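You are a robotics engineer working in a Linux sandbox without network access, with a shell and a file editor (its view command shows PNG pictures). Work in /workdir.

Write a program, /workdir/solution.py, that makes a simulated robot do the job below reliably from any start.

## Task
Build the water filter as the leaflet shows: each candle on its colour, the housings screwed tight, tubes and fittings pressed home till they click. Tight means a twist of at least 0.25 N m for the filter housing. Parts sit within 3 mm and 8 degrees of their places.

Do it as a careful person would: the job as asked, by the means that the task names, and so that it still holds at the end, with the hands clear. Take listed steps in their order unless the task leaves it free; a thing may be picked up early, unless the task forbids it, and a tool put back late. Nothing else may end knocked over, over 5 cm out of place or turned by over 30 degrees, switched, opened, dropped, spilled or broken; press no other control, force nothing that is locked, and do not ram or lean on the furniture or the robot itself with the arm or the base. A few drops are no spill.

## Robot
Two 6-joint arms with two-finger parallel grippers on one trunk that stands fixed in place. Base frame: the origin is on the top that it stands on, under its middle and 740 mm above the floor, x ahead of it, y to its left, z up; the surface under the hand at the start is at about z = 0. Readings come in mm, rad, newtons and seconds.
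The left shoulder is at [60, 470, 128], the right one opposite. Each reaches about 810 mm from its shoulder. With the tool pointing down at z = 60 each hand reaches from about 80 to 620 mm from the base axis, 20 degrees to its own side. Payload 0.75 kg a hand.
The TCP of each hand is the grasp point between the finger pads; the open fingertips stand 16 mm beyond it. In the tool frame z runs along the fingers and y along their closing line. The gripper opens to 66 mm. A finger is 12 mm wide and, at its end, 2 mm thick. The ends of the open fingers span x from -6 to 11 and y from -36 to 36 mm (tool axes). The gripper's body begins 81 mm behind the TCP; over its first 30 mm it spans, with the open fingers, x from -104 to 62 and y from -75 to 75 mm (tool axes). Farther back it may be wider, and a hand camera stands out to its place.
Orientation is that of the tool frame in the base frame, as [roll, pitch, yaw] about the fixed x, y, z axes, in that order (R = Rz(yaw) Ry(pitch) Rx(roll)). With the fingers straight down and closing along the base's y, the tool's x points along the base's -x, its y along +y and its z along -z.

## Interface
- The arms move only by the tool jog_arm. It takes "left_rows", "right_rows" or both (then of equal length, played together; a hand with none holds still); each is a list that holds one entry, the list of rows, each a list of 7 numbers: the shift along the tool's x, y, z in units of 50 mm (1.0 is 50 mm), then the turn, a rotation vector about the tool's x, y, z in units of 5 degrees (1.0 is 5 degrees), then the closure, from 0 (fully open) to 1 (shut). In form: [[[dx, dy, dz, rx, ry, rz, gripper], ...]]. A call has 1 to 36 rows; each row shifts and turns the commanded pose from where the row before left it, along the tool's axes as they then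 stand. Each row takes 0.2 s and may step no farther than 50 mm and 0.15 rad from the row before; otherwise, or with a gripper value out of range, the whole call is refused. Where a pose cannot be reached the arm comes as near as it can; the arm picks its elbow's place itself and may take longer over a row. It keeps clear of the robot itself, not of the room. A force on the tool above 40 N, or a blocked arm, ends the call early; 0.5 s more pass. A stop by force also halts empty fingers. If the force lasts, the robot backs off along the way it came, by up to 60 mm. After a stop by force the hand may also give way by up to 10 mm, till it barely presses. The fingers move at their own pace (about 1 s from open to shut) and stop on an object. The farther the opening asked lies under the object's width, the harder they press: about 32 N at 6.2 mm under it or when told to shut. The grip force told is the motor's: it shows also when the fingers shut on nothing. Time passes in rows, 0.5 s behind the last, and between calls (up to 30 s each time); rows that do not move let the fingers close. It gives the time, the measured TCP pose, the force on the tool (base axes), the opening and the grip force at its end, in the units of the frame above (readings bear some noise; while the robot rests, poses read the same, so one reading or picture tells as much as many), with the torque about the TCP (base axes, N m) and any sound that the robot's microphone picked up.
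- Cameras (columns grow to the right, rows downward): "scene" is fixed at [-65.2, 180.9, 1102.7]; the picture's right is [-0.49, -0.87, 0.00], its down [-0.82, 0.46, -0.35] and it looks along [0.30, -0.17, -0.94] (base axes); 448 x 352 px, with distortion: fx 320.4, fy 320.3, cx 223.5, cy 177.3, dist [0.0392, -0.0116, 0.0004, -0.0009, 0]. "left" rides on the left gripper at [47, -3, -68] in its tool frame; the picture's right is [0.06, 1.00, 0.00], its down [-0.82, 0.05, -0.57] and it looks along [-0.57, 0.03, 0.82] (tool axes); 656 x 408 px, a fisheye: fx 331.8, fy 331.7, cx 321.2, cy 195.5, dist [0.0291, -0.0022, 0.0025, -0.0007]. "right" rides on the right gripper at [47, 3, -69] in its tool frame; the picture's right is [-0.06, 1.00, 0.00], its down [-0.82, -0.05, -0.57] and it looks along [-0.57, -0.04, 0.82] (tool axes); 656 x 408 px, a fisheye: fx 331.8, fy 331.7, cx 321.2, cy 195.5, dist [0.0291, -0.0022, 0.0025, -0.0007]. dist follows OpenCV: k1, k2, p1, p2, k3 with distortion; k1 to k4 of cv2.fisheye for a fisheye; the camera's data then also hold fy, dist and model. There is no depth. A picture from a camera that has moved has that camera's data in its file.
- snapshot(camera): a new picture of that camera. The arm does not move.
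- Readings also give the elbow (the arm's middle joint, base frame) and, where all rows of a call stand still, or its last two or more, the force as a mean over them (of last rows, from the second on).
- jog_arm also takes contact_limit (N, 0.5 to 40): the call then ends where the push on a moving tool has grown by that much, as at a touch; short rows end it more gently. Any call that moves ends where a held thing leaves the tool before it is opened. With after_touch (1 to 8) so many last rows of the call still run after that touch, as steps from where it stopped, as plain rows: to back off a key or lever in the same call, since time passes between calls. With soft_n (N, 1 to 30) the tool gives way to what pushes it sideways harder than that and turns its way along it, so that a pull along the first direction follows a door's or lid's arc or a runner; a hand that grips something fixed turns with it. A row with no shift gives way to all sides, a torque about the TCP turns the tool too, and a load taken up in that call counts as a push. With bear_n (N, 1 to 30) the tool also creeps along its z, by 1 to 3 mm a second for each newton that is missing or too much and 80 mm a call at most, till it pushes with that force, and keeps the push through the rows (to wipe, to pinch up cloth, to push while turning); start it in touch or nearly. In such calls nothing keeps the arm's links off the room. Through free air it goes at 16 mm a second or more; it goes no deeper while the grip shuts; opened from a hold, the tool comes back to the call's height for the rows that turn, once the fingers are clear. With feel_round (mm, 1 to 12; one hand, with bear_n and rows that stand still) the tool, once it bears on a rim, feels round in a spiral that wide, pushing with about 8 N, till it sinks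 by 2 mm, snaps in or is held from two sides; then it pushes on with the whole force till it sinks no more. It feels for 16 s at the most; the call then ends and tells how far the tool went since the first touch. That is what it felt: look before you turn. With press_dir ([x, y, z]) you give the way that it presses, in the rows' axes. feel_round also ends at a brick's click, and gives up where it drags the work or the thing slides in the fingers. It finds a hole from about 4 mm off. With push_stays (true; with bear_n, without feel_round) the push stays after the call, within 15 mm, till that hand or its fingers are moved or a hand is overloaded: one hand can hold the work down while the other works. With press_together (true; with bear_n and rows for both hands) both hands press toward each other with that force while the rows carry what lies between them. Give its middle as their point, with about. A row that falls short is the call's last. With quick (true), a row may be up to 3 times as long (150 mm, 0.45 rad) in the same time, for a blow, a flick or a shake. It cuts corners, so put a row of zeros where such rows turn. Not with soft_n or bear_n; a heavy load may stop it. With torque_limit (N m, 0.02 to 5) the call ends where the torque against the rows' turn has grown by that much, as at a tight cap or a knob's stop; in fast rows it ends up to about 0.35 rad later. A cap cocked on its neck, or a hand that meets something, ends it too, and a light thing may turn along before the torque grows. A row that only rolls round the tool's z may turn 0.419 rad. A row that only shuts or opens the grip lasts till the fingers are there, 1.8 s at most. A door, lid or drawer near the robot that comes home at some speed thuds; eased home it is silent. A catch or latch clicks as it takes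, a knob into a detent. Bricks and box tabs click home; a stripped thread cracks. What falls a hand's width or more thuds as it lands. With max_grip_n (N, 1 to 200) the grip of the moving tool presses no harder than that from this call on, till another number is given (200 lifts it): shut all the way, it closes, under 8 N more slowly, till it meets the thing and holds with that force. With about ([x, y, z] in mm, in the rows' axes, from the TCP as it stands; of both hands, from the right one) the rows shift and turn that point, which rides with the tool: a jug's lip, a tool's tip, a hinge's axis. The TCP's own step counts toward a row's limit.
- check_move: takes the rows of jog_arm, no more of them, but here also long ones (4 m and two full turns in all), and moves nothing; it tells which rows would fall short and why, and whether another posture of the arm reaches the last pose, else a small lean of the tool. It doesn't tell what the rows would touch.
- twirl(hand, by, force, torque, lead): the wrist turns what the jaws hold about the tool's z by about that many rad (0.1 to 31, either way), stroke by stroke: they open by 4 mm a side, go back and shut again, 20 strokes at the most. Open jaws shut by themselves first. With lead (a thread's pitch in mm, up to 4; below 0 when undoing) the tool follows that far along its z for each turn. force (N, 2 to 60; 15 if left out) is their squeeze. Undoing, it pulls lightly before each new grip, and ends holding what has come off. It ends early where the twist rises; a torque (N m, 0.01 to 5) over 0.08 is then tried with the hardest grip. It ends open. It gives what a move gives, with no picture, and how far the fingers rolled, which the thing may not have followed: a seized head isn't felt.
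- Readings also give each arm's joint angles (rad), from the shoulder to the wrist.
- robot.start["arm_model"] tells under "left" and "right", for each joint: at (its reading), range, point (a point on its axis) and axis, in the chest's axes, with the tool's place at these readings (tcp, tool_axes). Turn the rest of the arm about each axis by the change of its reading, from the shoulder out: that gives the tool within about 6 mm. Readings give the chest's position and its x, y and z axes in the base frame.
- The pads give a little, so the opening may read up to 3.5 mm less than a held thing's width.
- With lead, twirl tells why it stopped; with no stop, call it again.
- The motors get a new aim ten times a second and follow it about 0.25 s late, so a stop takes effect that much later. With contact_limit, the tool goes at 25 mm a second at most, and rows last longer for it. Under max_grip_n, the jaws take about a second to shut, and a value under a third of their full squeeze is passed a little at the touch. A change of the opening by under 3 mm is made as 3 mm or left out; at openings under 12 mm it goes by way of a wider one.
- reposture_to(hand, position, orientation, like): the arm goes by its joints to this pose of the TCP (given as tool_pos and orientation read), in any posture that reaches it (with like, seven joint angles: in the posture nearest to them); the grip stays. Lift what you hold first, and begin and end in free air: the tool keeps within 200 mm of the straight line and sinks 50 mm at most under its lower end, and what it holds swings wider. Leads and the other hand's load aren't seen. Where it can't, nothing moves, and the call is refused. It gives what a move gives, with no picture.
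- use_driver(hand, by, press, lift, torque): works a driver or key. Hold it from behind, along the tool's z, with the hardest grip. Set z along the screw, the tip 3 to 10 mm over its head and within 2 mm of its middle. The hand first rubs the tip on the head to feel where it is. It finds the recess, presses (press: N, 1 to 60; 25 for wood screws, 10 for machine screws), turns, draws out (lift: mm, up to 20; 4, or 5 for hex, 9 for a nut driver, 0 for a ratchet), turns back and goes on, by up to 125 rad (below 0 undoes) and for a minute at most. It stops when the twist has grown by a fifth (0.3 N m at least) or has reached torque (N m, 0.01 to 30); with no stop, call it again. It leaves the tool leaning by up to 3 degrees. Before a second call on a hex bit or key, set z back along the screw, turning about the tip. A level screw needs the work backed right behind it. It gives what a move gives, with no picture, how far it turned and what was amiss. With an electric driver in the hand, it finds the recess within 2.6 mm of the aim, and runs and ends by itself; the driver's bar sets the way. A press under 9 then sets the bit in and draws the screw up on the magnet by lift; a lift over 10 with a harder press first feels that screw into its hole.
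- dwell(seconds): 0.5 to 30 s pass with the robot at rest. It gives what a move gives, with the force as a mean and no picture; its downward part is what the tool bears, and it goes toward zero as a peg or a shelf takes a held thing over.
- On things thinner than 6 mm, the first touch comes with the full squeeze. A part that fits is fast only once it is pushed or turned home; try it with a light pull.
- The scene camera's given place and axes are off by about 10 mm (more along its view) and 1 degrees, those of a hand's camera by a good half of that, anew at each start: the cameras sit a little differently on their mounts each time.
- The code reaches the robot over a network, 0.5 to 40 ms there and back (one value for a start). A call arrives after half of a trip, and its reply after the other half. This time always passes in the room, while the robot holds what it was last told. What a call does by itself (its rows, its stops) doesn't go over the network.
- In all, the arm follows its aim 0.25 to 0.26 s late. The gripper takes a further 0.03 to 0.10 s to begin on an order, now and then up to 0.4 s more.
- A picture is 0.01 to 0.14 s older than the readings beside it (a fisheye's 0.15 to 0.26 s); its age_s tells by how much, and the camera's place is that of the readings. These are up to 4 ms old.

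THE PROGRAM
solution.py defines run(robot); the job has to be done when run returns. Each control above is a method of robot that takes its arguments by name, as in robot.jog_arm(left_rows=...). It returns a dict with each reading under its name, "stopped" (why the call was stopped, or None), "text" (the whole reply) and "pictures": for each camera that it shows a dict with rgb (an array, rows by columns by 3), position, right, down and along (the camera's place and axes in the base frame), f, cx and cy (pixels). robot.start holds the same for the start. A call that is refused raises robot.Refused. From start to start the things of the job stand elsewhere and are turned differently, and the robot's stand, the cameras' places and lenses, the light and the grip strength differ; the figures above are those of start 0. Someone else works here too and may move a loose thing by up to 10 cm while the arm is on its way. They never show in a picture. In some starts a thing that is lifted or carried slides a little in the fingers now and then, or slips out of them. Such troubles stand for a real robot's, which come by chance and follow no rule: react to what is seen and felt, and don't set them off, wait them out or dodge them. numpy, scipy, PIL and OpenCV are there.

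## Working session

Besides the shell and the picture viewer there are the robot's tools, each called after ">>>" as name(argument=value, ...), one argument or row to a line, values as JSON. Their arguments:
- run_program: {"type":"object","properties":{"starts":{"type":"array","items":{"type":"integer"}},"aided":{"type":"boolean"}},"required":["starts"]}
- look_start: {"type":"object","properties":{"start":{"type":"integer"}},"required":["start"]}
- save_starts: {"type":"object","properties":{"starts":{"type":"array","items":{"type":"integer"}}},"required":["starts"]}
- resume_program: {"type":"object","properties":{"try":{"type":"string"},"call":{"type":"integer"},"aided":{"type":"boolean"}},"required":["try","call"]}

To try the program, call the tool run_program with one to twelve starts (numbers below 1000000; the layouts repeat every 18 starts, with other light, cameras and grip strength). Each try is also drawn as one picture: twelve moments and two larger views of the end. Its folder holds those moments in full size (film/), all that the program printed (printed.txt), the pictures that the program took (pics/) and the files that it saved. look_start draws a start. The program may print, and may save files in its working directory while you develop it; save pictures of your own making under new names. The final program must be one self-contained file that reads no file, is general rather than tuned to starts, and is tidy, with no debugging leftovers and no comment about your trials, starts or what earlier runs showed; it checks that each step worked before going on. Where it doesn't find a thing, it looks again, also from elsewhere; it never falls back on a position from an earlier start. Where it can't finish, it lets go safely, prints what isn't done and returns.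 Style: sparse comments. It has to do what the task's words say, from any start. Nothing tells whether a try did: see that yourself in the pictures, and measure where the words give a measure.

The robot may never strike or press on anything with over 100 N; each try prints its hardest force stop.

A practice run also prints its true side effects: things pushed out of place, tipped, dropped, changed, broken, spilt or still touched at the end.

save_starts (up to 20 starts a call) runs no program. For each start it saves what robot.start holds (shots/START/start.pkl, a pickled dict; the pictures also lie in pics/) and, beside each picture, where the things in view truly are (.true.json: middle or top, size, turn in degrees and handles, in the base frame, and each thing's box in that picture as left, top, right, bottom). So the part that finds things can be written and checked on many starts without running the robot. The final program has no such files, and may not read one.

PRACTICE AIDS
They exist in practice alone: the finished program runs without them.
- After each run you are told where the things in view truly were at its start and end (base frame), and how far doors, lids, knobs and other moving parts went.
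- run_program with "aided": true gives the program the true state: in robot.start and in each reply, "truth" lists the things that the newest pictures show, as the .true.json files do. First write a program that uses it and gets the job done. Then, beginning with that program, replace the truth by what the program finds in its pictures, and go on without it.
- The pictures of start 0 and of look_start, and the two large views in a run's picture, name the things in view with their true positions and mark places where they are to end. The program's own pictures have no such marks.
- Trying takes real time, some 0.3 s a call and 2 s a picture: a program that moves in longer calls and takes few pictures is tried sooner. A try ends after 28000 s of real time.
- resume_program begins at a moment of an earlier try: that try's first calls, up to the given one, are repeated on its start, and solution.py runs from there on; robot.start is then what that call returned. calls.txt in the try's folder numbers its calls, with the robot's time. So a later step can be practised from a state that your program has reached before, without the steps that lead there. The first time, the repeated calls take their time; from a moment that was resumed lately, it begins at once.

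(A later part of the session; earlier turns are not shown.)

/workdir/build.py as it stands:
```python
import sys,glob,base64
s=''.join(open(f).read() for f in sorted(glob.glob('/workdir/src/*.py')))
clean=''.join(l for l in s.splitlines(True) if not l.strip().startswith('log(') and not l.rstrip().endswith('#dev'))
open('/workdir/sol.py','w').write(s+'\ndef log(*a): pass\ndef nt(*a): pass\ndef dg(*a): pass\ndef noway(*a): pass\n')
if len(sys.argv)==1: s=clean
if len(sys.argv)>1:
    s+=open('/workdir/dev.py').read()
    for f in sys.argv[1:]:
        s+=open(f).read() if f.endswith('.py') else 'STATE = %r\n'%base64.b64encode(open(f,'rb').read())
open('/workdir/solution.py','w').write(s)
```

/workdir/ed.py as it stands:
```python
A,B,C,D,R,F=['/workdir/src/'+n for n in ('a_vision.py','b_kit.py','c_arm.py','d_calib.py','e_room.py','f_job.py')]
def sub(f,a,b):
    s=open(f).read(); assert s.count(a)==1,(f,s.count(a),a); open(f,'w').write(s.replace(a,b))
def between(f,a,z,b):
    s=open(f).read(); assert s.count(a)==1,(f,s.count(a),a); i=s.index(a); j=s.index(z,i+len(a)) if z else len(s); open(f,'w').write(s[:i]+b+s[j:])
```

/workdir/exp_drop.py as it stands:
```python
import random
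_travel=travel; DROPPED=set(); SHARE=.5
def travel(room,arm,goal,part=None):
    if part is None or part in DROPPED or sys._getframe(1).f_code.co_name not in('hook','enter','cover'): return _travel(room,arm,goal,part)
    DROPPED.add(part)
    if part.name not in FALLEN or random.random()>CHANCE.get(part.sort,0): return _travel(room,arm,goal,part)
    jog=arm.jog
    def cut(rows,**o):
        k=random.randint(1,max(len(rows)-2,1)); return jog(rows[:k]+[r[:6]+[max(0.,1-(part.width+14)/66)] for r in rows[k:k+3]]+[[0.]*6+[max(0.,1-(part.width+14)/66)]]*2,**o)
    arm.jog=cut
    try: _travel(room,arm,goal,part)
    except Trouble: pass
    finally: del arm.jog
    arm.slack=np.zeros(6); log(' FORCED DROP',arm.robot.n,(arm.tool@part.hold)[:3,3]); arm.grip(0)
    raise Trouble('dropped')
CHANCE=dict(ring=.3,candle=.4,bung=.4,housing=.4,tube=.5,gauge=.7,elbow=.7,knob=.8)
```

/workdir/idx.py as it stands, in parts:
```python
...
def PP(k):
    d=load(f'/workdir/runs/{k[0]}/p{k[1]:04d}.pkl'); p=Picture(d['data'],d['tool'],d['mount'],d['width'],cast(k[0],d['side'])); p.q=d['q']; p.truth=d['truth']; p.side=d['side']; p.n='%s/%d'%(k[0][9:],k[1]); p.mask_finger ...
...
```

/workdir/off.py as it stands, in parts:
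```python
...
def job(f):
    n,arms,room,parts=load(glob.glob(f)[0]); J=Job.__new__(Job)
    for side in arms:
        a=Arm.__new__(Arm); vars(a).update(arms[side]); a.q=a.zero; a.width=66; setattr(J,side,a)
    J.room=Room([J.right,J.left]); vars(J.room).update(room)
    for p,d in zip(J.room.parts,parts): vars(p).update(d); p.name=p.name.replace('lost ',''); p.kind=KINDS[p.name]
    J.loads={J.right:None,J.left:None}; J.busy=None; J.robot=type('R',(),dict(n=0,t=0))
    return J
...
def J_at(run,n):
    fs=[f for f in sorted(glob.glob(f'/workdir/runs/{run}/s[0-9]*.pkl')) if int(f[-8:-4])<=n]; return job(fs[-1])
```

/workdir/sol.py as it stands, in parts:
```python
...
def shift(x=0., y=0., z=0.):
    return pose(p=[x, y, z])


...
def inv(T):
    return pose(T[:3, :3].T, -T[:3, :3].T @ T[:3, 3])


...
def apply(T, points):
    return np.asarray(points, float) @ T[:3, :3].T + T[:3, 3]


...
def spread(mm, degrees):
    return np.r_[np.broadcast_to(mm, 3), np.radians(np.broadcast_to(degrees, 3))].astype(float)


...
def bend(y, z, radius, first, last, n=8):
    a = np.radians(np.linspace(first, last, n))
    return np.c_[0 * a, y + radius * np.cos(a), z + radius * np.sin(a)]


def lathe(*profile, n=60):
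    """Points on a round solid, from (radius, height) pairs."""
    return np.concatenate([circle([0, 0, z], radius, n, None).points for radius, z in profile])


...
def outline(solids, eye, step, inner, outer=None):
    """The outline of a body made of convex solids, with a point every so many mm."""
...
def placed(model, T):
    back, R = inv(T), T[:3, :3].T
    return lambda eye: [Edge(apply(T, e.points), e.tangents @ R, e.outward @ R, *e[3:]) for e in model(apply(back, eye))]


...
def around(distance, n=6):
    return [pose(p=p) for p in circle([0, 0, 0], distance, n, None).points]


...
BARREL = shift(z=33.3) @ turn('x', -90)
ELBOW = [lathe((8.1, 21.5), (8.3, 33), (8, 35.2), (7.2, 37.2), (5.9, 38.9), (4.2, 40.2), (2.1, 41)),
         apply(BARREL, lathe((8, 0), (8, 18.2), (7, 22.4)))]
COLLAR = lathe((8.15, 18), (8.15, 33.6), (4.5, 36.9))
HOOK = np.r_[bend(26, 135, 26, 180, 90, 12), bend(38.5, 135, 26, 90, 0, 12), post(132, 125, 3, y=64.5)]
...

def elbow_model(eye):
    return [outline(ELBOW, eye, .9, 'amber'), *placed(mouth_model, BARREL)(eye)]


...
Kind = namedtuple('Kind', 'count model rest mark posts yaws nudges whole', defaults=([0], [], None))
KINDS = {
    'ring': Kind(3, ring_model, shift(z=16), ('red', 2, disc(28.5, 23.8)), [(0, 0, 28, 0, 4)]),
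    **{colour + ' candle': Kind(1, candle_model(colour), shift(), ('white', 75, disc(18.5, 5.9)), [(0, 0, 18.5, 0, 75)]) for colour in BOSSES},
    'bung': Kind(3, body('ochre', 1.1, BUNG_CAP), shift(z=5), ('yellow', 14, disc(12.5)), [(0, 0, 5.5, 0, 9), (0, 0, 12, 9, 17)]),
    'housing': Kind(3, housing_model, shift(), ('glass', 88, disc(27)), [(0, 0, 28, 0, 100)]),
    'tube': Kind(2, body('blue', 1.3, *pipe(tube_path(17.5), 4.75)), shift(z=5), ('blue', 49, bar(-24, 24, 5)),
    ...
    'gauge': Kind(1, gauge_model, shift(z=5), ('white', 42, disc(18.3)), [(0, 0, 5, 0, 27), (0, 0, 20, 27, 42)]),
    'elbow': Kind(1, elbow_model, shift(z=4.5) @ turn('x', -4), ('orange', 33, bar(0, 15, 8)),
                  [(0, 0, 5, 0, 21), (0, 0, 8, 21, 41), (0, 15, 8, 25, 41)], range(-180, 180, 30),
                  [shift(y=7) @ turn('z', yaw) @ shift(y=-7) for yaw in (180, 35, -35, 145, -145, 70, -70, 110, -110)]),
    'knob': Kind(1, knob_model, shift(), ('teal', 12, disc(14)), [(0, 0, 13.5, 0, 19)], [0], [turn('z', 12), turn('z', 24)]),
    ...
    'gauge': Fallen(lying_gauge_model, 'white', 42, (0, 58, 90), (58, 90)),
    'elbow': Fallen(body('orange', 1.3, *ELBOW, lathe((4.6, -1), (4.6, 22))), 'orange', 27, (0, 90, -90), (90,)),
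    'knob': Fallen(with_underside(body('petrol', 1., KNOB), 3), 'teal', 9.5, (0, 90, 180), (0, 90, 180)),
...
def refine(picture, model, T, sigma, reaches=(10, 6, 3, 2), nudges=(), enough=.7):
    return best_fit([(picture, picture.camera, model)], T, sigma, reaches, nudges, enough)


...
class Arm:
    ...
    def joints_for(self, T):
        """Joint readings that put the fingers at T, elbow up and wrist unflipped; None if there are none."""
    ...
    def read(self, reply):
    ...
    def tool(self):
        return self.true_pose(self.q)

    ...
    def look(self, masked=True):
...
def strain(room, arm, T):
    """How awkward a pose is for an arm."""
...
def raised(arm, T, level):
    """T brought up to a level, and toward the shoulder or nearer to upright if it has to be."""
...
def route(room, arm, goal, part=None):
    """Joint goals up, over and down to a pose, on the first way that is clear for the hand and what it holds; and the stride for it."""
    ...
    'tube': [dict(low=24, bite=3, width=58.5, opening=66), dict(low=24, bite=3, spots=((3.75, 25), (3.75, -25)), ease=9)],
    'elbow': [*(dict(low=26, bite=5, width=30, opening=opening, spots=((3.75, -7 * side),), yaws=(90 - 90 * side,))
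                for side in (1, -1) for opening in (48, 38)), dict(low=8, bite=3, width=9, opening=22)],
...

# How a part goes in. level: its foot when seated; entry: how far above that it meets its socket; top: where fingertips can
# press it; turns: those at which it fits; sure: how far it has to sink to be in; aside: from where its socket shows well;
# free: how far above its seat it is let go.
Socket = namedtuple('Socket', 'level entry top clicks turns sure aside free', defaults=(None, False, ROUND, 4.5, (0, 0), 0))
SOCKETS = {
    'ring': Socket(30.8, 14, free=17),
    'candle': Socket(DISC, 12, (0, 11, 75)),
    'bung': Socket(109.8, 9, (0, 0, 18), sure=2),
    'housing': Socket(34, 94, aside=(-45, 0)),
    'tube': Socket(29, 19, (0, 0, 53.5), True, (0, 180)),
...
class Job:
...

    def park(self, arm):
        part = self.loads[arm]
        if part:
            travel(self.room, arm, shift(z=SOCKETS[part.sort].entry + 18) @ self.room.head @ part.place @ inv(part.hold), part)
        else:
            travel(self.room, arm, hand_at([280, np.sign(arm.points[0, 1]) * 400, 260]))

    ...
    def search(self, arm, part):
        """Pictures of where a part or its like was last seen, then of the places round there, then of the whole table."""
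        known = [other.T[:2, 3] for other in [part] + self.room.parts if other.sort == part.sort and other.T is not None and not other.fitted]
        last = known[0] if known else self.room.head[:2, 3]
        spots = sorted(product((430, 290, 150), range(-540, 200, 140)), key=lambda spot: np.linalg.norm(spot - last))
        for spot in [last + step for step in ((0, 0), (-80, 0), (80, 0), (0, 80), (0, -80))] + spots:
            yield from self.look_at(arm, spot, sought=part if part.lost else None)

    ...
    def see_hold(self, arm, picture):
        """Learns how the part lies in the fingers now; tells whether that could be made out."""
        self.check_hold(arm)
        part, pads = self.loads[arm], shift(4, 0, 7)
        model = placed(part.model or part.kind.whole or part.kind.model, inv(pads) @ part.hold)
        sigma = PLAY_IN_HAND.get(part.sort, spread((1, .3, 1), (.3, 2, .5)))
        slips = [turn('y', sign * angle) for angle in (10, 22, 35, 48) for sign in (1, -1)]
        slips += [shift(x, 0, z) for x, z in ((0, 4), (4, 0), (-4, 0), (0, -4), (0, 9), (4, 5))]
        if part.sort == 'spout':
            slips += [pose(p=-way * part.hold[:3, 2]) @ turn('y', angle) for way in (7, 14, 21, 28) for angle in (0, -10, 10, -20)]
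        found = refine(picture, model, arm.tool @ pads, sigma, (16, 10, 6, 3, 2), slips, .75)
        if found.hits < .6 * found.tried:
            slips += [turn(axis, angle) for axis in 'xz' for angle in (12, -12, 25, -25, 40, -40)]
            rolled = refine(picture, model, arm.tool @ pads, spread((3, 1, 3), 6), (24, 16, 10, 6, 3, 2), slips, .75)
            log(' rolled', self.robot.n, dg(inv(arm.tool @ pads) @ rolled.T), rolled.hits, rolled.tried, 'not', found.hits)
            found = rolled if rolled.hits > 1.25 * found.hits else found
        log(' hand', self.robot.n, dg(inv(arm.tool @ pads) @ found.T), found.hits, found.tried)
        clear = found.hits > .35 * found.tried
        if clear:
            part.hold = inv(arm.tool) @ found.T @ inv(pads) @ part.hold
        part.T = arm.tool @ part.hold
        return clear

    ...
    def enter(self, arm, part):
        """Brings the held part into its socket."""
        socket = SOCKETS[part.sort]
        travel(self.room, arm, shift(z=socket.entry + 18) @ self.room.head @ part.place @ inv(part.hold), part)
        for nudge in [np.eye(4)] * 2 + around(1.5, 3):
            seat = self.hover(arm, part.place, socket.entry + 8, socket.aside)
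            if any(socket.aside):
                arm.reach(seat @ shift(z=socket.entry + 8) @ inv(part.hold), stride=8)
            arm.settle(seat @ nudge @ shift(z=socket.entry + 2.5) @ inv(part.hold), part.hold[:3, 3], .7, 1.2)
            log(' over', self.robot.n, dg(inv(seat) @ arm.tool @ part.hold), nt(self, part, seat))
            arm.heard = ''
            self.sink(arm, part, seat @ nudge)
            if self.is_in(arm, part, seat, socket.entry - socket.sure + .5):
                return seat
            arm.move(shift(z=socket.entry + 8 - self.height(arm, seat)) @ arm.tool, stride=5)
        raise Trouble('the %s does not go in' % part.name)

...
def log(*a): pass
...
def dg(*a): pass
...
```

```bash
cd /workdir && cp sol.py sol_old.py && python3 - <<'E'
from ed import *
between(B,"ELBOW = [","COLLAR =","""ELBOW = [lathe((8.3, 20.9), (8.3, 33)), lathe(*bend(0, 33.8, 8.6, -30, 80, 10)[:, 1:], n=40), apply(BARREL, lathe((7.8, 0), (7.8, 18.6), (7, 22)))]
STEM = lathe((4.6, -1), (4.6, 22))
""")
sub(B,"""def elbow_model(eye):
    return [outline(ELBOW, eye, .9, 'amber'), *placed(mouth_model, BARREL)(eye)]
""","""def elbow_model(*solids):
    return lambda eye: [outline(solids, eye, .9, 'amber'), *placed(mouth_model, BARREL)(eye)]
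""")
sub(B,"Kind(1, elbow_model, ","Kind(1, elbow_model(*ELBOW), ")
sub(B,"110, -110)]),","110, -110)],\n                  elbow_model(*ELBOW, STEM)),")
sub(B,"*ELBOW, lathe((4.6, -1), (4.6, 22))), 'orange'","*ELBOW, STEM), 'orange'")
sub(F,"part.model or part.kind.whole or part.kind.model","part.kind.whole or part.model or part.kind.model")
between(F,"    'elbow': [*(dict(low=26","}\n\n# How a part goes in","""    'elbow': [dict(low=26, bite=5, width=30, opening=opening, spots=((3.75, -7 * side),), yaws=(90 - 90 * side,))
              for side in (1, -1) for opening in (48, 38)],
""")
E
grep -n "def bend" -A6 src/a_vision.py; grep -n "def lathe" -A8 src/a_vision.py;  grep -n "def outline" -A32 src/a_vision.py; python3 build.py exp.py; cat exp.py
cat > t8.py <<'E'
from idx import *
import re, sol_old as O
pads=shift(4,0,7)
for f in sorted(glob.glob('runs/030*/log.txt')):
    run=f.split('/')[1]; sec=open(f).read().split('===== elbow')[1]; n=int(re.search(r' hand (\d+)',sec)[1]); p=PP((run,n)); J=J_at(run,n)
    T=J.room.head@shift(20,147.9+6,56); H=inv(p.tool)@T; H[1,3]-=apply(H,[0,0,33])[1]
    r=[refine(p,placed(M,inv(pads)@H),p.tool@pads,spread((1,.3,1),(.3,2,.5)),(16,10,6,3,2)) for M in (O.KINDS['elbow'].model,KINDS['elbow'].whole)]
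    A,B=[x.T@inv(pads)@H for x in r]
    m=list(re.finditer(r' track (\d+)',sec))[1]; p=PP((run,int(m[1]))); part=next(q for q in J.room.parts if q.name=='elbow')
    s=[refine(p,M,part.T,spread((7,7,.5),(.3,.3,8)),(20,10,6,3,2),around(7),.5) for M in (O.KINDS['elbow'].model,KINDS['elbow'].model)]
    print(run[-2:],dg(inv(A)@B),[x[1:] for x in r],dg(inv(s[0].T)@s[1].T),[x[1:] for x in s])
E
OMP_NUM_THREADS=1 python3 t8.py
```

```text
178:def bend(y, z, radius, first, last, n=8):
179-    a = np.radians(np.linspace(first, last, n))
180-    return np.c_[0 * a, y + radius * np.cos(a), z + radius * np.sin(a)]
181-
182-
183-def lathe(*profile, n=60):
184-    """Points on a round solid, from (radius, height) pairs."""
183:def lathe(*profile, n=60):
184-    """Points on a round solid, from (radius, height) pairs."""
185-    return np.concatenate([circle([0, 0, z], radius, n, None).points for radius, z in profile])
186-
187-
188-def pipe(path, radius):
189-    """The convex pieces of a round bar that runs along a path in the y-z plane."""
190-    legs = unit(np.diff(path, axis=0))
191-    cuts = [apply(pose(np.c_[[1, 0, 0], np.cross(along, [1, 0, 0]), along], p), lathe((radius, 0), n=36))
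196:def outline(solids, eye, step, inner, outer=None):
197-    """The outline of a body made of convex solids, with a point every so many mm."""
198-    sight = np.concatenate(solids).mean(0) - eye
199-    right = unit(np.cross(sight, np.eye(3)[np.abs(sight).argmin()]))
200-    frame = np.c_[right, np.cross(unit(sight), right)] * (sight @ sight)
201-    hulls, pieces = [], []
202-
203-    def flatten(points):
204-        return (points - eye) @ frame / ((points - eye) @ sight)[:, None]
205-
206-    for points in solids:
207-        flat = flatten(points)
208-        hull = cv2.convexHull(flat.astype(np.float32), returnPoints=False)[:, 0]
209-        hull = np.r_[hull, hull[0]]
210-        sides = np.diff(flat[hull], axis=0)
211-        run = np.r_[0, np.linalg.norm(sides, axis=1).cumsum()]
212-        share, k = np.modf(np.interp(np.arange(step / 2, run[-1], step), run, np.arange(len(run))))
213-        a, b = points[hull[k.astype(int)]], points[hull[k.astype(int) + 1]]
214-        spots = a + share[:, None] * (b - a)
215-        out = unit(np.cross(b - a, spots - eye))
216-        pieces.append((spots, unit(b - a), out * np.sign((out * (spots - points.mean(0))).sum(1))[:, None]))
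217-        hulls.append((flat[hull[:-1]], unit(sides[:, ::-1] * [-1, 1])))
218-    edge = Edge(*map(np.concatenate, zip(*pieces)), inner, outer)
219-    flat = flatten(edge.points + .1 * edge.outward)
220-    depth = np.max([(flat @ inward.T - (corners * inward).sum(1)).min(1) for corners, inward in hulls], 0)
221-    return keep(edge, depth < .03)
222-
223-
224-def body(colour, step, *solids):
225-    return lambda eye: [outline(solids, eye, step, colour)]
226-
227-
228-def placed(model, T):
def run(robot):
    J=begin(robot); t0=time.time()
    def guard(f,*a):
        try: f(*a)
        except Exception as e:
            log('FAILED',f.__name__,a[:1],e if isinstance(e,Trouble) else traceback.format_exc())
            try:
                arm=J.busy; J.recover(arm); J.put_back(arm)
            except Exception:
                log(traceback.format_exc())
                if J.loads[arm]: J.let_go(arm)
            return True
    ps=J.persist
    def persist(step,f,n=5):
        n0=J.robot.n
        def limited():
            if J.robot.n>n0+260: raise RuntimeError('too long')
            return step()
        try: ps(limited,f,n)
        except RuntimeError: raise Trouble(f)
    J.persist=persist
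    n=sum(p.done for p in J.room.parts)
    for k,(name,place) in enumerate(STEPS):
        if k<n or J.robot.n>2300: continue
        guard(J.clear_way,name,place)
        if guard(J.install,name,place):
            p=max((p for p in J.room.parts if p.name==name and not p.done),key=lambda p:len(p.tried)+p.lost); p.done=True
            if name=='housing' and not p.fitted: J.room.parts.remove(p)
        checkpoint(J)
    guard(J.finish); log('END',J.robot.n,J.robot.t); pickle.dump(CALLS,open('calls.pkl','wb'))
61 [-0.1   1.15 -0.9   1.92 -0.01 -0.05] [(62, 83), (76, 85)] [0.18 0.48 0.21 0.03 0.   0.72] [(89, 118), (91, 117)]
62 [ 0.02  1.19 -0.75  1.87 -0.01  0.03] [(80, 85), (85, 88)] [-0.    1.13  1.18 -0.06  0.    0.03] [(80, 113), (90, 117)]
63 [-0.1   1.43 -0.7   2.11 -0.01 -0.15] [(69, 82), (76, 86)] [-0.21  0.74  0.57  0.27  0.01 -0.71] [(102, 119), (106, 122)]
64 [-0.02  1.22 -1.1   2.23 -0.02 -0.1 ] [(72, 82), (77, 88)] [-0.1   0.44 -0.06  0.11  0.02 -0.33] [(101, 117), (107, 119)]
65 [-0.11  1.01 -1.1   2.01  0.05 -0.16] [(74, 84), (78, 90)] [-0.1   0.8   0.53  0.02  0.   -0.5 ] [(84, 115), (79, 117)]
66 [ 0.03  1.26 -0.95  2.02 -0.   -0.07] [(80, 84), (84, 86)] [0.09 0.57 0.17 0.28 0.01 0.35] [(96, 119), (111, 123)]
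67 [-0.03  1.25 -1.06  2.22 -0.05 -0.04] [(77, 84), (74, 89)] [ 0.15  5.26  0.45 -0.02  0.02 -0.33] [(57, 113), (82, 118)]
68 [-0.04  1.36 -0.92  2.11  0.   -0.05] [(79, 84), (84, 86)] [ 0.01  0.82  1.07 -0.03  0.   -0.08] [(82, 117), (83, 119)]
69 [-0.08  1.97 -0.28  2.57  0.01  0.06] [(74, 83), (84, 84)] [-0.03  0.72  0.62  0.03 -0.01  0.05] [(85, 116), (84, 119)]
70 [-0.09  1.17 -1.08  2.03  0.    0.05] [(73, 84), (86, 86)] [ 0.12  1.09  1.22 -0.02  0.02  0.89] [(88, 116), (99, 118)]
71 [ 0.05  1.63 -0.24  2.07 -0.02  0.02] [(71, 84), (78, 86)] [ 0.05  0.91  1.08 -0.01 -0.01  0.25] [(85, 115), (84, 120)]
72 [-0.02  1.14 -0.97  2.05  0.08  0.01] [(67, 80), (73, 89)] [-0.2   0.59 -0.01  0.27  0.   -0.71] [(93, 115), (92, 118)]
```

```bash
cd /workdir && cat dev.py | sed -n 1,80p; for s in 61 62 63 64; do sed -n '/===== elbow/,/===== spout/p' runs/030_start$s/log.txt | grep -E "plan|hand|over|in \[|felt|seen|AFTER" | cut -c1-150; done
```

```text
CALLS=[]
import sys, pickle, traceback, time
np.set_printoptions(precision=2, suppress=True, linewidth=200)
_log = open('log.txt', 'w')
def log(*a, **k):
    print(*a, file=_log, **k); _log.flush()
def dg(T):
    x = to_vec(T); return np.r_[x[:3], np.degrees(x[3:])]
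class Spy:
    def __init__(s, robot, n=0):
        s._r = robot; s.n = n; s.start = robot.start; s.Refused = robot.Refused; s.truth = None; s.t = 0
    def __getattr__(s, name):
        f = getattr(s._r, name)
        def call(**kw):
            r = f(**kw); s.n += 1; s.truth = r.get('truth') or s.truth; s.t = r.get('t', s.t)
            if name=='jog_arm': CALLS.append((s.n,sys._getframe(2).f_code.co_name,sys._getframe(3).f_code.co_name,kw,{k:v for k,v in r.items() if k=='t' or k=='stopped' or k.startswith(list(kw)[0][:4])}))
            extra = [l for l in r['text'].split('\n') if not l.startswith(('left', 'right', 'chest', 't:', 'taken', 'stops so far', 'stopped in', 'hardest press'))]
            if extra or r.get('stopped'): log('   #%d t=%.0f' % (s.n, s.t), name, (r.get('stopped') or '').split('; the comm')[0], extra)
            return r
        return call
_look = Arm.look
PICS = []
def _dlook(self, *a, **k):
    p = _look(self, *a, **k)
    n = self.robot.n
    pickle.dump(dict(data=p.data, tool=p.tool, mount=p.mount, width=p.width, q=p.q, side=self.side, truth=self.robot.truth), open('p%04d.pkl' % n, 'wb'))
    p.n = n
    return p
Arm.look = _dlook
STATE = None
def save_state(J):
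    arms = {a.side: {k: getattr(a, k) for k in ('offsets', 'base', 'slack', 'mount', 'closure', 'axes', 'points', 'zero', 'limits', 'home', 'side', 'cast')} for a in (J.right, J.left)}
    room = {k: v for k, v in vars(J.room).items() if k != 'parts'}
    parts = [{k: v for k, v in vars(p).items() if k not in ('kind', 'model')} for p in J.room.parts]
    pickle.dump((J.robot.n, arms, room, parts), open('s%04d.pkl' % J.robot.n, 'wb')); log('STATE', J.robot.n); pickle.dump(CALLS,open('calls.pkl','wb'))
def checkpoint(J):
    J.right.jog(J.right.still(1)); save_state(J)
def begin(robot):
    if STATE is None:
        J = Job(Spy(robot)); J.prepare(); checkpoint(J); return J
    import base64
    n, arms, room, parts = pickle.loads(base64.b64decode(STATE)); robot = Spy(robot, n)
    init = Arm.__init__
    def restore(a, robot, side):
        a.robot = robot; a.heard = ''; vars(a).update(arms[side]); a.read(robot.start)
    Arm.__init__ = restore; J = Job(robot); Arm.__init__ = init
    vars(J.room).update(room)
    for p, d in zip(J.room.parts, parts): vars(p).update(d); p.kind = KINDS[p.name]
    J.loads[J.right] = next((p for p in J.room.parts if p.hold is not None), None); J.busy = J.left if J.left.tool[1, 3] < 350 else J.right
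    return J
TN={'cream candle':'sediment','black candle':'carbon','green candle':'mineral'}
def nt(J,name,T):
    name=getattr(name,'name',name); name=TN.get(name,name)
    ts=[t for t in J.robot.truth or [] if name in t['name']]
    if ts:
        t=min(ts,key=lambda t:np.linalg.norm(np.array(t['centre'][:2])-T[:2,3])); return 'TRUE %s z%s tilt %s yaw %s'%(t['centre'][:2],t['foot_top_z'],t['tilt'],t['yaw'])
    return ''
def noway(room,arm,goal,part):
    pickle.dump((arm.side,arm.q,arm.width,goal,part and (part.name,part.hold),room.posts(part)),open('w%04d.pkl'%arm.robot.n,'wb')); return arm.robot.n
 plan left 5 lean 20 from [ 0.03 -0.28 -0.96] to [ 0.   -0.34 -0.94] 15
 hand 803 [ 0.36  0.13 -0.43  0.03 -8.24  0.32] 64 84
 over 805 [ 0.04 -0.26 21.42  0.22 -0.32 -0.09] TRUE [304.0, -24.0] z[49.0, 91.0] tilt 1 yaw -91.0
 in [ 0.2   0.55 15.45  0.05 -0.12 -0.1 ] [ 0.2 -1.7  2.8]
 in [-0.42 -0.29 10.11  0.16  0.17  0.09] [-0.1  0.5  2.6]
 hand 809 [-0.16 -0.03 -0.12  0.   -1.2   0.08] 83 85
 seen [-0.43 -1.12 10.18 -1.04  0.15  0.01] TRUE [304.0, -24.0] z[38.0, 80.0] tilt 1 yaw -91.0
 AFTER snap 818 TRUE [304.0, -23.0] z[30.0, 71.0] tilt 0 yaw -90.0
 plan left 6 lean 20 from [ 0.15 -0.38 -0.91] to [ 0.   -0.34 -0.94] 15
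 hand 843 [ 0.61 -0.08 -0.4  -0.   -1.57 -0.03] 79 85
 over 849 [-0.35  0.53 22.37  0.37 -0.36 -0.11] TRUE [308.0, -36.0] z[51.0, 93.0] tilt 3 yaw -91.0
 in [-1.94 -2.34 21.43 -0.56  0.08 -0.08] [ 2.1 -2.5  2.5]
   #851 t=1086 jog_arm stopped in row 5 (left hand): it sank and bears again, or is held from two sides ['the left tool went since the first touch: [0
 felt [ 0.16 -1.64  2.32 -1.26 -0.04  0.3 ] [-1.8  3.5  1.5]
 hand 853 [-0.04 -0.06 -0.29 -0.02  0.98 -0.15] 81 85
 seen [ 0.07 -0.99  2.61 -0.28 -0.    0.45] TRUE [309.0, -37.0] z[31.0, 73.0] tilt 3 yaw -90.0
 AFTER snap 860 TRUE [309.0, -36.0] z[30.0, 71.0] tilt 0 yaw -91.0
 plan left 4 lean 20 from [-0.03 -0.28 -0.96] to [ 0.   -0.34 -0.94] 15
 hand 964 [ 0.2   0.05 -3.05 -0.   -9.31 -0.03] 68 82
 over 967 [-0.38  0.32 20.86  0.61 -0.3  -0.12] TRUE [312.0, -5.0] z[49.0, 91.0] tilt 1 yaw -87.0
 in [ 0.59 -0.26 15.42  0.15 -0.08  0.25] [ 1.5 -2.9  2.8]
 in [ 0.42 -0.35 11.41 -0.2   0.26  0.19] [-0.2 -1.6  4.1]
 hand 971 [ 0.01 -0.06 -0.56 -0.01 -0.79 -0.05] 80 82
 seen [ 0.36 -0.66 11.86 -0.99  0.26  0.24] TRUE [314.0, -6.0] z[40.0, 81.0] tilt 1 yaw -87.0
 AFTER snap 978 TRUE [313.0, -6.0] z[30.0, 71.0] tilt 0 yaw -88.0
 plan left 4 lean 20 from [ 0.11 -0.39 -0.91] to [ 0.   -0.34 -0.94] 15
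 hand 886 [-0.09 -0.   -0.11  0.01 -2.63  0.07] 71 82
 over 889 [ 0.12  0.69 20.53  0.41 -0.18 -0.07] TRUE [292.0, -11.0] z[49.0, 91.0] tilt 2 yaw -86.0
 in [ 0.23 -2.78 19.08 -0.39 -0.21 -0.  ] [ 1.3 -3.5 10. ]
   #891 t=1167 jog_arm stopped in row 5 (left hand): it sank and bears again, or is held from two sides ['the left tool went since the first touch: [-
 felt [-0.56 -0.88  2.73 -3.09  0.17  0.21] [-1.8  2.3  2.1]
 hand 893 [-0.18  0.07  0.22  0.01  1.07  0.1 ] 80 82
 seen [-0.47 -0.5   2.66 -2.02  0.15  0.23] TRUE [291.0, -12.0] z[31.0, 72.0] tilt 0 yaw -86.0
 AFTER snap 900 TRUE [291.0, -11.0] z[30.0, 71.0] tilt 0 yaw -86.0
```

```bash
cd /workdir && cat t3.py; OMP_NUM_THREADS=1 python3 t3.py; for s in 74 79; do sed -n '/===== spout/,/===== knob/p' runs/031_start$s/log.txt | cut -c1-150 | head -14; sed -n '/===== fetch spout/,/===== elbow/p' runs/031_start$s/log.txt | cut -c1-150 | tail -7; done; cat dry.py
```

```text
from idx import *
import sol,time
sol.log=print; sol.dg=dg
for run,n in (('031_start74',1781),('031_start79',1455),('031_start81',1096)):
    p=PP((run,n)); J=J_at(run,n); part=J.room.parts[-1]; a=J.right; a.q=p.q; a.width=p.width; J.loads[a]=part; t=time.time()
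    print(J.see_hold(a,p),time.time()-t)
    T=J.room.head@part.place@inv(part.hold); print(a.joints_for(T),J.room.spare(T,hand_points(a.width),J.room.posts(part)),strain(J.room,a,T))
 hand 0 [ 18.34  -0.11   7.41  -0.44 -21.85   0.4 ] 87 108
True 0.4114978313446045
[ 0.4   0.09  1.96  0.27  1.53 -2.64] 3.3288460072207924 4.906664986670072
 hand 0 [ 10.88  -1.43  11.08   3.38 -10.29  -2.74] 89 112
True 0.3301103115081787
[ 0.29  0.13  1.94  0.38  1.56 -2.42] 2.216957890061054 4.211090608437977
 hand 0 [ 0.81 -0.07 -0.13 -0.19 -1.09  0.2 ] 116 122
True 0.019125938415527344
[ 0.23  0.35  1.79  0.54  1.67 -2.62] 12.476293360638962 5.0694883497970675
===== spout 1776 2941.0
 rolled 1781 [ 0.32  1.93  0.93 -2.38 -2.43  1.1 ] 52 128 not 45
 hand 1781 [-0.51  0.84  1.01 -2.45 -7.05  2.27] 45 126
 spare 9.2
 head [ 2.48 -0.67  0.97 -0.03  0.04 -0.  ] 139 186
 over 1790 [ 1.19 -5.12 21.89 -0.43 -0.11  0.35] 
 in [-0.24 -4.7  21.31 -0.91  0.33  0.62] [ 4.7 -2.8 14.7]
   #1792 t=2969 jog_arm  ['the right tool went since the first touch: [-9.6, -1.9, -0.5]']
 felt [ 9.37 -4.4  20.88 -1.62  0.52 -0.09] [-4.  -5.2  6. ]
 TROUBLE 1794 the spout is not in the fingers
 confirm 1801 [  8.18  -2.11   0.05  -1.54  -3.71 -26.7 ] 22 97
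 turn spout 0 0
 plan right 13 lean 42 from [-0.62  0.27 -0.74] to [-0.61  0.28 -0.74] 8
 track 1804 [  6.46 -12.62  -0.15  -0.02   0.01   0.  ] 18 58
 confirm 1591 [-1.73 -1.16 -0.36 -0.52  0.67 -2.7 ] 84 111
 plan right 11 lean 49 from [ 0.76  0.02 -0.65] to [-0.73  0.2  -0.66] 8
 track 1595 [ 1.06  0.36  0.17 -0.04 -0.01 -0.  ] 39 52
 track 1598 [-0.4   0.14  0.33  0.03 -0.05  0.  ] 35 51
 at [-0.65 -0.34  0.86 -0.01  0.06  0.13] [ -4.2 -10.6   1.6]
 width 8.2 32.7
===== elbow 1603 2670.1
===== spout 1450 2265.3
 rolled 1455 [ 2.81 -1.48  0.88 24.7   3.38  0.73] 57 123 not 42
 hand 1455 [ 2.81 -1.48  0.88 24.7   3.38  0.73] 57 123
 spare -5.9
 head [ 2.62 -2.25  0.81  0.02 -0.06 -0.1 ] 167 259
 over 1464 [-0.25 -0.29 23.27  0.06  0.01  0.19] 
 in [-1.15 -0.27 23.09  0.04  0.79 -0.04] [11.3 12.8 27.3]
   #1466 t=2297 jog_arm  ['the right tool went since the first touch: [9.1, 0.9, 0.0]']
 felt [-9.15  0.8  23.18  1.9   0.13 -1.94] [-1.9  4.4  7.5]
 TROUBLE 1468 the spout is not in the fingers
 confirm 1475 [-1.78  2.74 -0.09  2.97  1.75  4.18] 42 90
 turn spout 0 0
 plan right 10 lean 42 from [-0.59  0.29 -0.75] to [-0.61  0.28 -0.74] 8
 track 1478 [ 5.94  2.92 -0.01 -0.01  0.02 -0.  ] 12 56
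 confirm 1269 [-3.19 -0.51 -0.27 -1.2   2.71  2.48] 78 111
 plan right 10 lean 42 from [ 0.5   0.42 -0.76] to [-0.61  0.28 -0.74] 8
 track 1273 [ 0.74 -2.32 -0.03  0.03  0.03 -0.  ] 54 55
 track 1276 [ 0.07  0.23  0.19  0.1  -0.    0.  ] 53 53
 at [ 0.4   0.9  -0.62 -0.27 -0.06 -0.24] [ -9.7 -14.3  -0.2]
 width 8.1 32.2
===== elbow 1281 1965.6
import sys,time
from off import *
import sol
def drive(a,goals,*x,**k): a.q=goals[-1]; a.width=66*(1-a.closure)
Arm.drive=drive; Arm.may_go=lambda a,T:True
def dry(f,only=None):
    J=job(f); R=J.room; out=[]; sol.log=lambda *a: out.append('tight%d@%s'%(a[1],sys._getframe(2).f_code.co_name) if 'tight' in a[0] else '' if '==' in a[0] else ' '.join(map(lambda v:v if isinstance(v,str) else '%.0f'%v,a))); R.leaflet=(R.leaflet[0]@shift(y=R.leaflet[1]-214),214)
    R.parts[-1].T=R.parts[-1].T@shift(3)
    for a in (J.right,J.left): a.q=a.joints_for(hand_at([280,np.sign(a.points[0,1])*400,260])); a.closure=0
    def grasp(a,part,place,look=False):
        J.chosen=None; e,G,part.place=J.plan(a,part,place); ch=J.chosen
        if e>12 or part.sort in only[:2]: out.append('%s %s %s'%(part.sort,round(e) if e<1e9 else 'inf',ch and (ch[0][0],)+ch[1:5]+ch[6:]))
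        if G is None: raise Trouble('noplan')
        J.use(a); a.closure=0
        if look:
            T=vantage(R,a,part.T[:2,3])
            if T is None: out.append('NOVANTAGE')
            else: travel(R,a,T)
        h=HOLDS[part.sort]; a.closure=1-h.opening/66; travel(R,a,part.T@G@shift(z=-50)); part.hold=inv(G); J.loads[a]=part
        a.closure=1-h.width/66; a.move(part.T@G)
    J.grasp=grasp
    def grip(a,w): a.closure=1-w/66; a.width=w
    Arm.grip=grip; Arm.look=lambda a:None; R.confirm=lambda p,s: out.append('see tilt%.0f gap%.0f'%(tilt_of(J.left.tool@DOWN),R.gaps(apply(s.T,HOOK),R.posts(s)).min()))
    def put(a,part):
        travel(R,a,shift(z=SOCKETS[part.sort].entry+18)@R.head@part.place@inv(part.hold),part)
        a.move(R.head@part.place@inv(part.hold)@shift(z=-80 if part.sort=='spout' else -40)); part.T=R.head@part.place; part.hold=J.loads[a]=None
    for name,place in STEPS:
        part=next(p for p in R.parts if p.name==name and not p.done)
        try:
            if only and part.sort not in only: raise Trouble('')
            if part.T is None: raise Trouble('unknown')
            if name=='elbow': J.fetch_spout()
            a=J.choose_arm(part,place)
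            if part.hold is None: grasp(a,part,place,name!='spout'); a.move(shift(z=HOLDS[part.sort].draw+15)@a.tool)
            put(a,part)
        except Trouble as t:
            if str(t): out.append('!! %s %s'%(name,t))
        part.T=R.head@place; part.hold=None; part.fitted=part.done=True
        for a in J.loads:
            if J.loads[a] is part: J.loads[a]=None
    print(f.split('/')[1][9:],'|'.join(out).replace(', ',',').replace("'",''),flush=True)
if __name__=='__main__':
    from multiprocessing import Pool
    from functools import partial
    Pool(2).map(partial(dry,only=sys.argv[1:]),sorted(glob.glob('runs/02[14]_*/s0061.pkl')),1)
```

```bash
cd /workdir && python3 - <<'E'
from ed import *
sub(F,"""    def park(self, arm):
        part = self.loads[arm]
        if part:
            travel(self.room, arm, shift(z=SOCKETS[part.sort].entry + 18) @ self.room.head @ part.place @ inv(part.hold), part)
        else:
""","""    def carry(self, arm):
        \"\"\"Takes the held part over its socket. The spout stays higher till it is seen, as it can slide far in the fingers.\"\"\"
        part = self.loads[arm]
        T = shift(z=SOCKETS[part.sort].entry + 18) @ self.room.head @ part.place @ inv(part.hold)
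        travel(self.room, arm, raised(arm, T, T[2, 3] + 20) if part.sort == 'spout' else T, part)
        if part.sort == 'spout':
            self.see_hold(arm, arm.look())

    def park(self, arm):
        if self.loads[arm]:
            self.carry(arm)
        else:
""")
sub(F,"""        travel(self.room, arm, shift(z=socket.entry + 18) @ self.room.head @ part.place @ inv(part.hold), part)
""","""        self.carry(arm)
""")
E
sed -i "s/not in('hook','enter','cover')/not in('hook','carry','cover')/" exp_drop.py; python3 build.py exp.py; cat > t9.py <<'E'
from idx import *
for d in sorted(glob.glob('runs/03[01]_start*')):
    for f in sorted(glob.glob(d+'/s[0-9]*.pkl')):
        J=job(f); p=J.room.parts[-1]
        if p.hold is not None:
            a=J.right; T=shift(z=37)@J.room.head@p.place@inv(p.hold); U=raised(a,T,T[2,3]+20); a.width=8; a.closure=1
            a.q=a.joints_for(shift(z=41)@p.source@inv(p.hold)); r=route(J.room,a,U,p)
            print(d[-2:],dg(U@inv(T)),round(strain(J.room,a,U),1),r and (len(r[0]),r[1]),end=' | '); break
E
OMP_NUM_THREADS=1 python3 t9.py
```

```text
61 [-0.  0. 20.  0.  0.  0.] 4.6 (14, 45.0) | 62 [ 0. -0. 20.  0.  0.  0.] 4.9 (16, 45.0) | 63 [ 0. -0. 20.  0.  0.  0.] 4.8 (16, 45.0) | 64 [-0.  0. 20.  0.  0.  0.] 5.7 (17, 45.0) | 65 [ 0. -0. 20.  0.  0.  0.] 4.8 (15, 45.0) | 66 [ 0.  0. 20.  0.  0.  0.] 4.6 (16, 45.0) | 67 [-0.  0. 20.  0.  0.  0.] 5.1 (15, 45.0) | 68 [ 0.  0. 20.  0.  0.  0.] 4.5 (21, 45.0) | 69 [ 0.  0. 20.  0.  0.  0.] 5.0 (14, 45.0) | 70 [ 0. -0. 20.  0.  0.  0.] 4.7 (14, 45.0) | 71 [ 0.  0. 20.  0.  0.  0.] 5.1 (22, 45.0) | 72 [ 0. -0. 20.  0.  0.  0.] 4.5 (15, 45.0) | 73 [ 0.  0. 20.  0.  0.  0.] 5.1 (18, 45.0) | 74 [-0.  0. 20.  0.  0.  0.] 5.1 (19, 45.0) | 75 [ 0. -0. 20.  0.  0.  0.] 4.7 (15, 45.0) | 76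 [-0.  0. 20.  0.  0.  0.] 4.8 (14, 45.0) | 77 [ 0.  0. 20.  0.  0.  0.] 4.8 (17, 45.0) | 78 [ 0.  0. 20.  0.  0.  0.] 4.7 (21, 45.0) | 79 [ 0.  0. 20.  0.  0.  0.] 4.6 (14, 45.0) | 80 [-0.  0. 20.  0.  0.  0.] 5.0 (19, 45.0) | 81 [-0.  0. 20.  0.  0.  0.] 4.8 (16, 45.0) | 82 [-0.  0. 20.  0.  0.  0.] 5.1 (15, 45.0) | 84 [ 0.  0. 20.  0.  0.  0.] 4.6 (16, 45.0) | 
```

```bash
cd /workdir; (OMP_NUM_THREADS=1 timeout 550 python3 smoke.py 3 .05 0 .3 2>&1 | tail -5) & (OMP_NUM_THREADS=1 timeout 550 python3 smoke.py 5 .1 12 .5 2>&1 | tail -5); wait
```

```text
===== tube 0 |  plan right 6 |  TROUBLE 15 the tube has missed its socket |  TROUBLE 18 drop |  relay? inf 72 |  plan right 72 |  plan right 21 |  TROUBLE 58 the head is not where it was | ===== tube 70 |  plan right 3 |  TROUBLE 77 drop |  plan right 22 | ===== gauge 101 |  plan left 3 |  TROUBLE 109 drop |  plan right 3 |  plan right 5 |  TROUBLE 157 the gauge has missed its socket |  TROUBLE 168 the gauge has missed its socket |  plan right 17 |  TROUBLE 197 the head is not where it was |  plan left 7 |  plan right 7 | ===== elbow 226 |  plan left 4 |  TROUBLE 233 drop |  relay? inf inf |  TROUBLE 241 the elbow cannot be reached |  relay? inf inf |  TROUBLE 248 the elbow cannot be reached |  relay? inf inf |  TROUBLE 255 the elbow cannot be reached |  relay? inf inf |  TROUBLE 262 the elbow cannot be reached |  relay? inf inf |  TROUBLE 269 the elbow cannot be reached |  relay? inf inf |  TROUBLE 276 the elbow cannot be reached |  relay? inf inf |  TROUBLE 283 the elbow cannot be reached |  relay? inf inf |  TROUBLE 290 the elbow cannot be reached |  relay? inf inf |  TROUBLE 297 the elbow cannot be reached | Stopped: the elbow could not be fitted. Not fitted: elbow, spout, knob.
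Counter({'see_hold': 26, 'track': 24, 'see_head': 14, 'find_head_again': 2, 'inspect': 2, 'confirm': 1})
```

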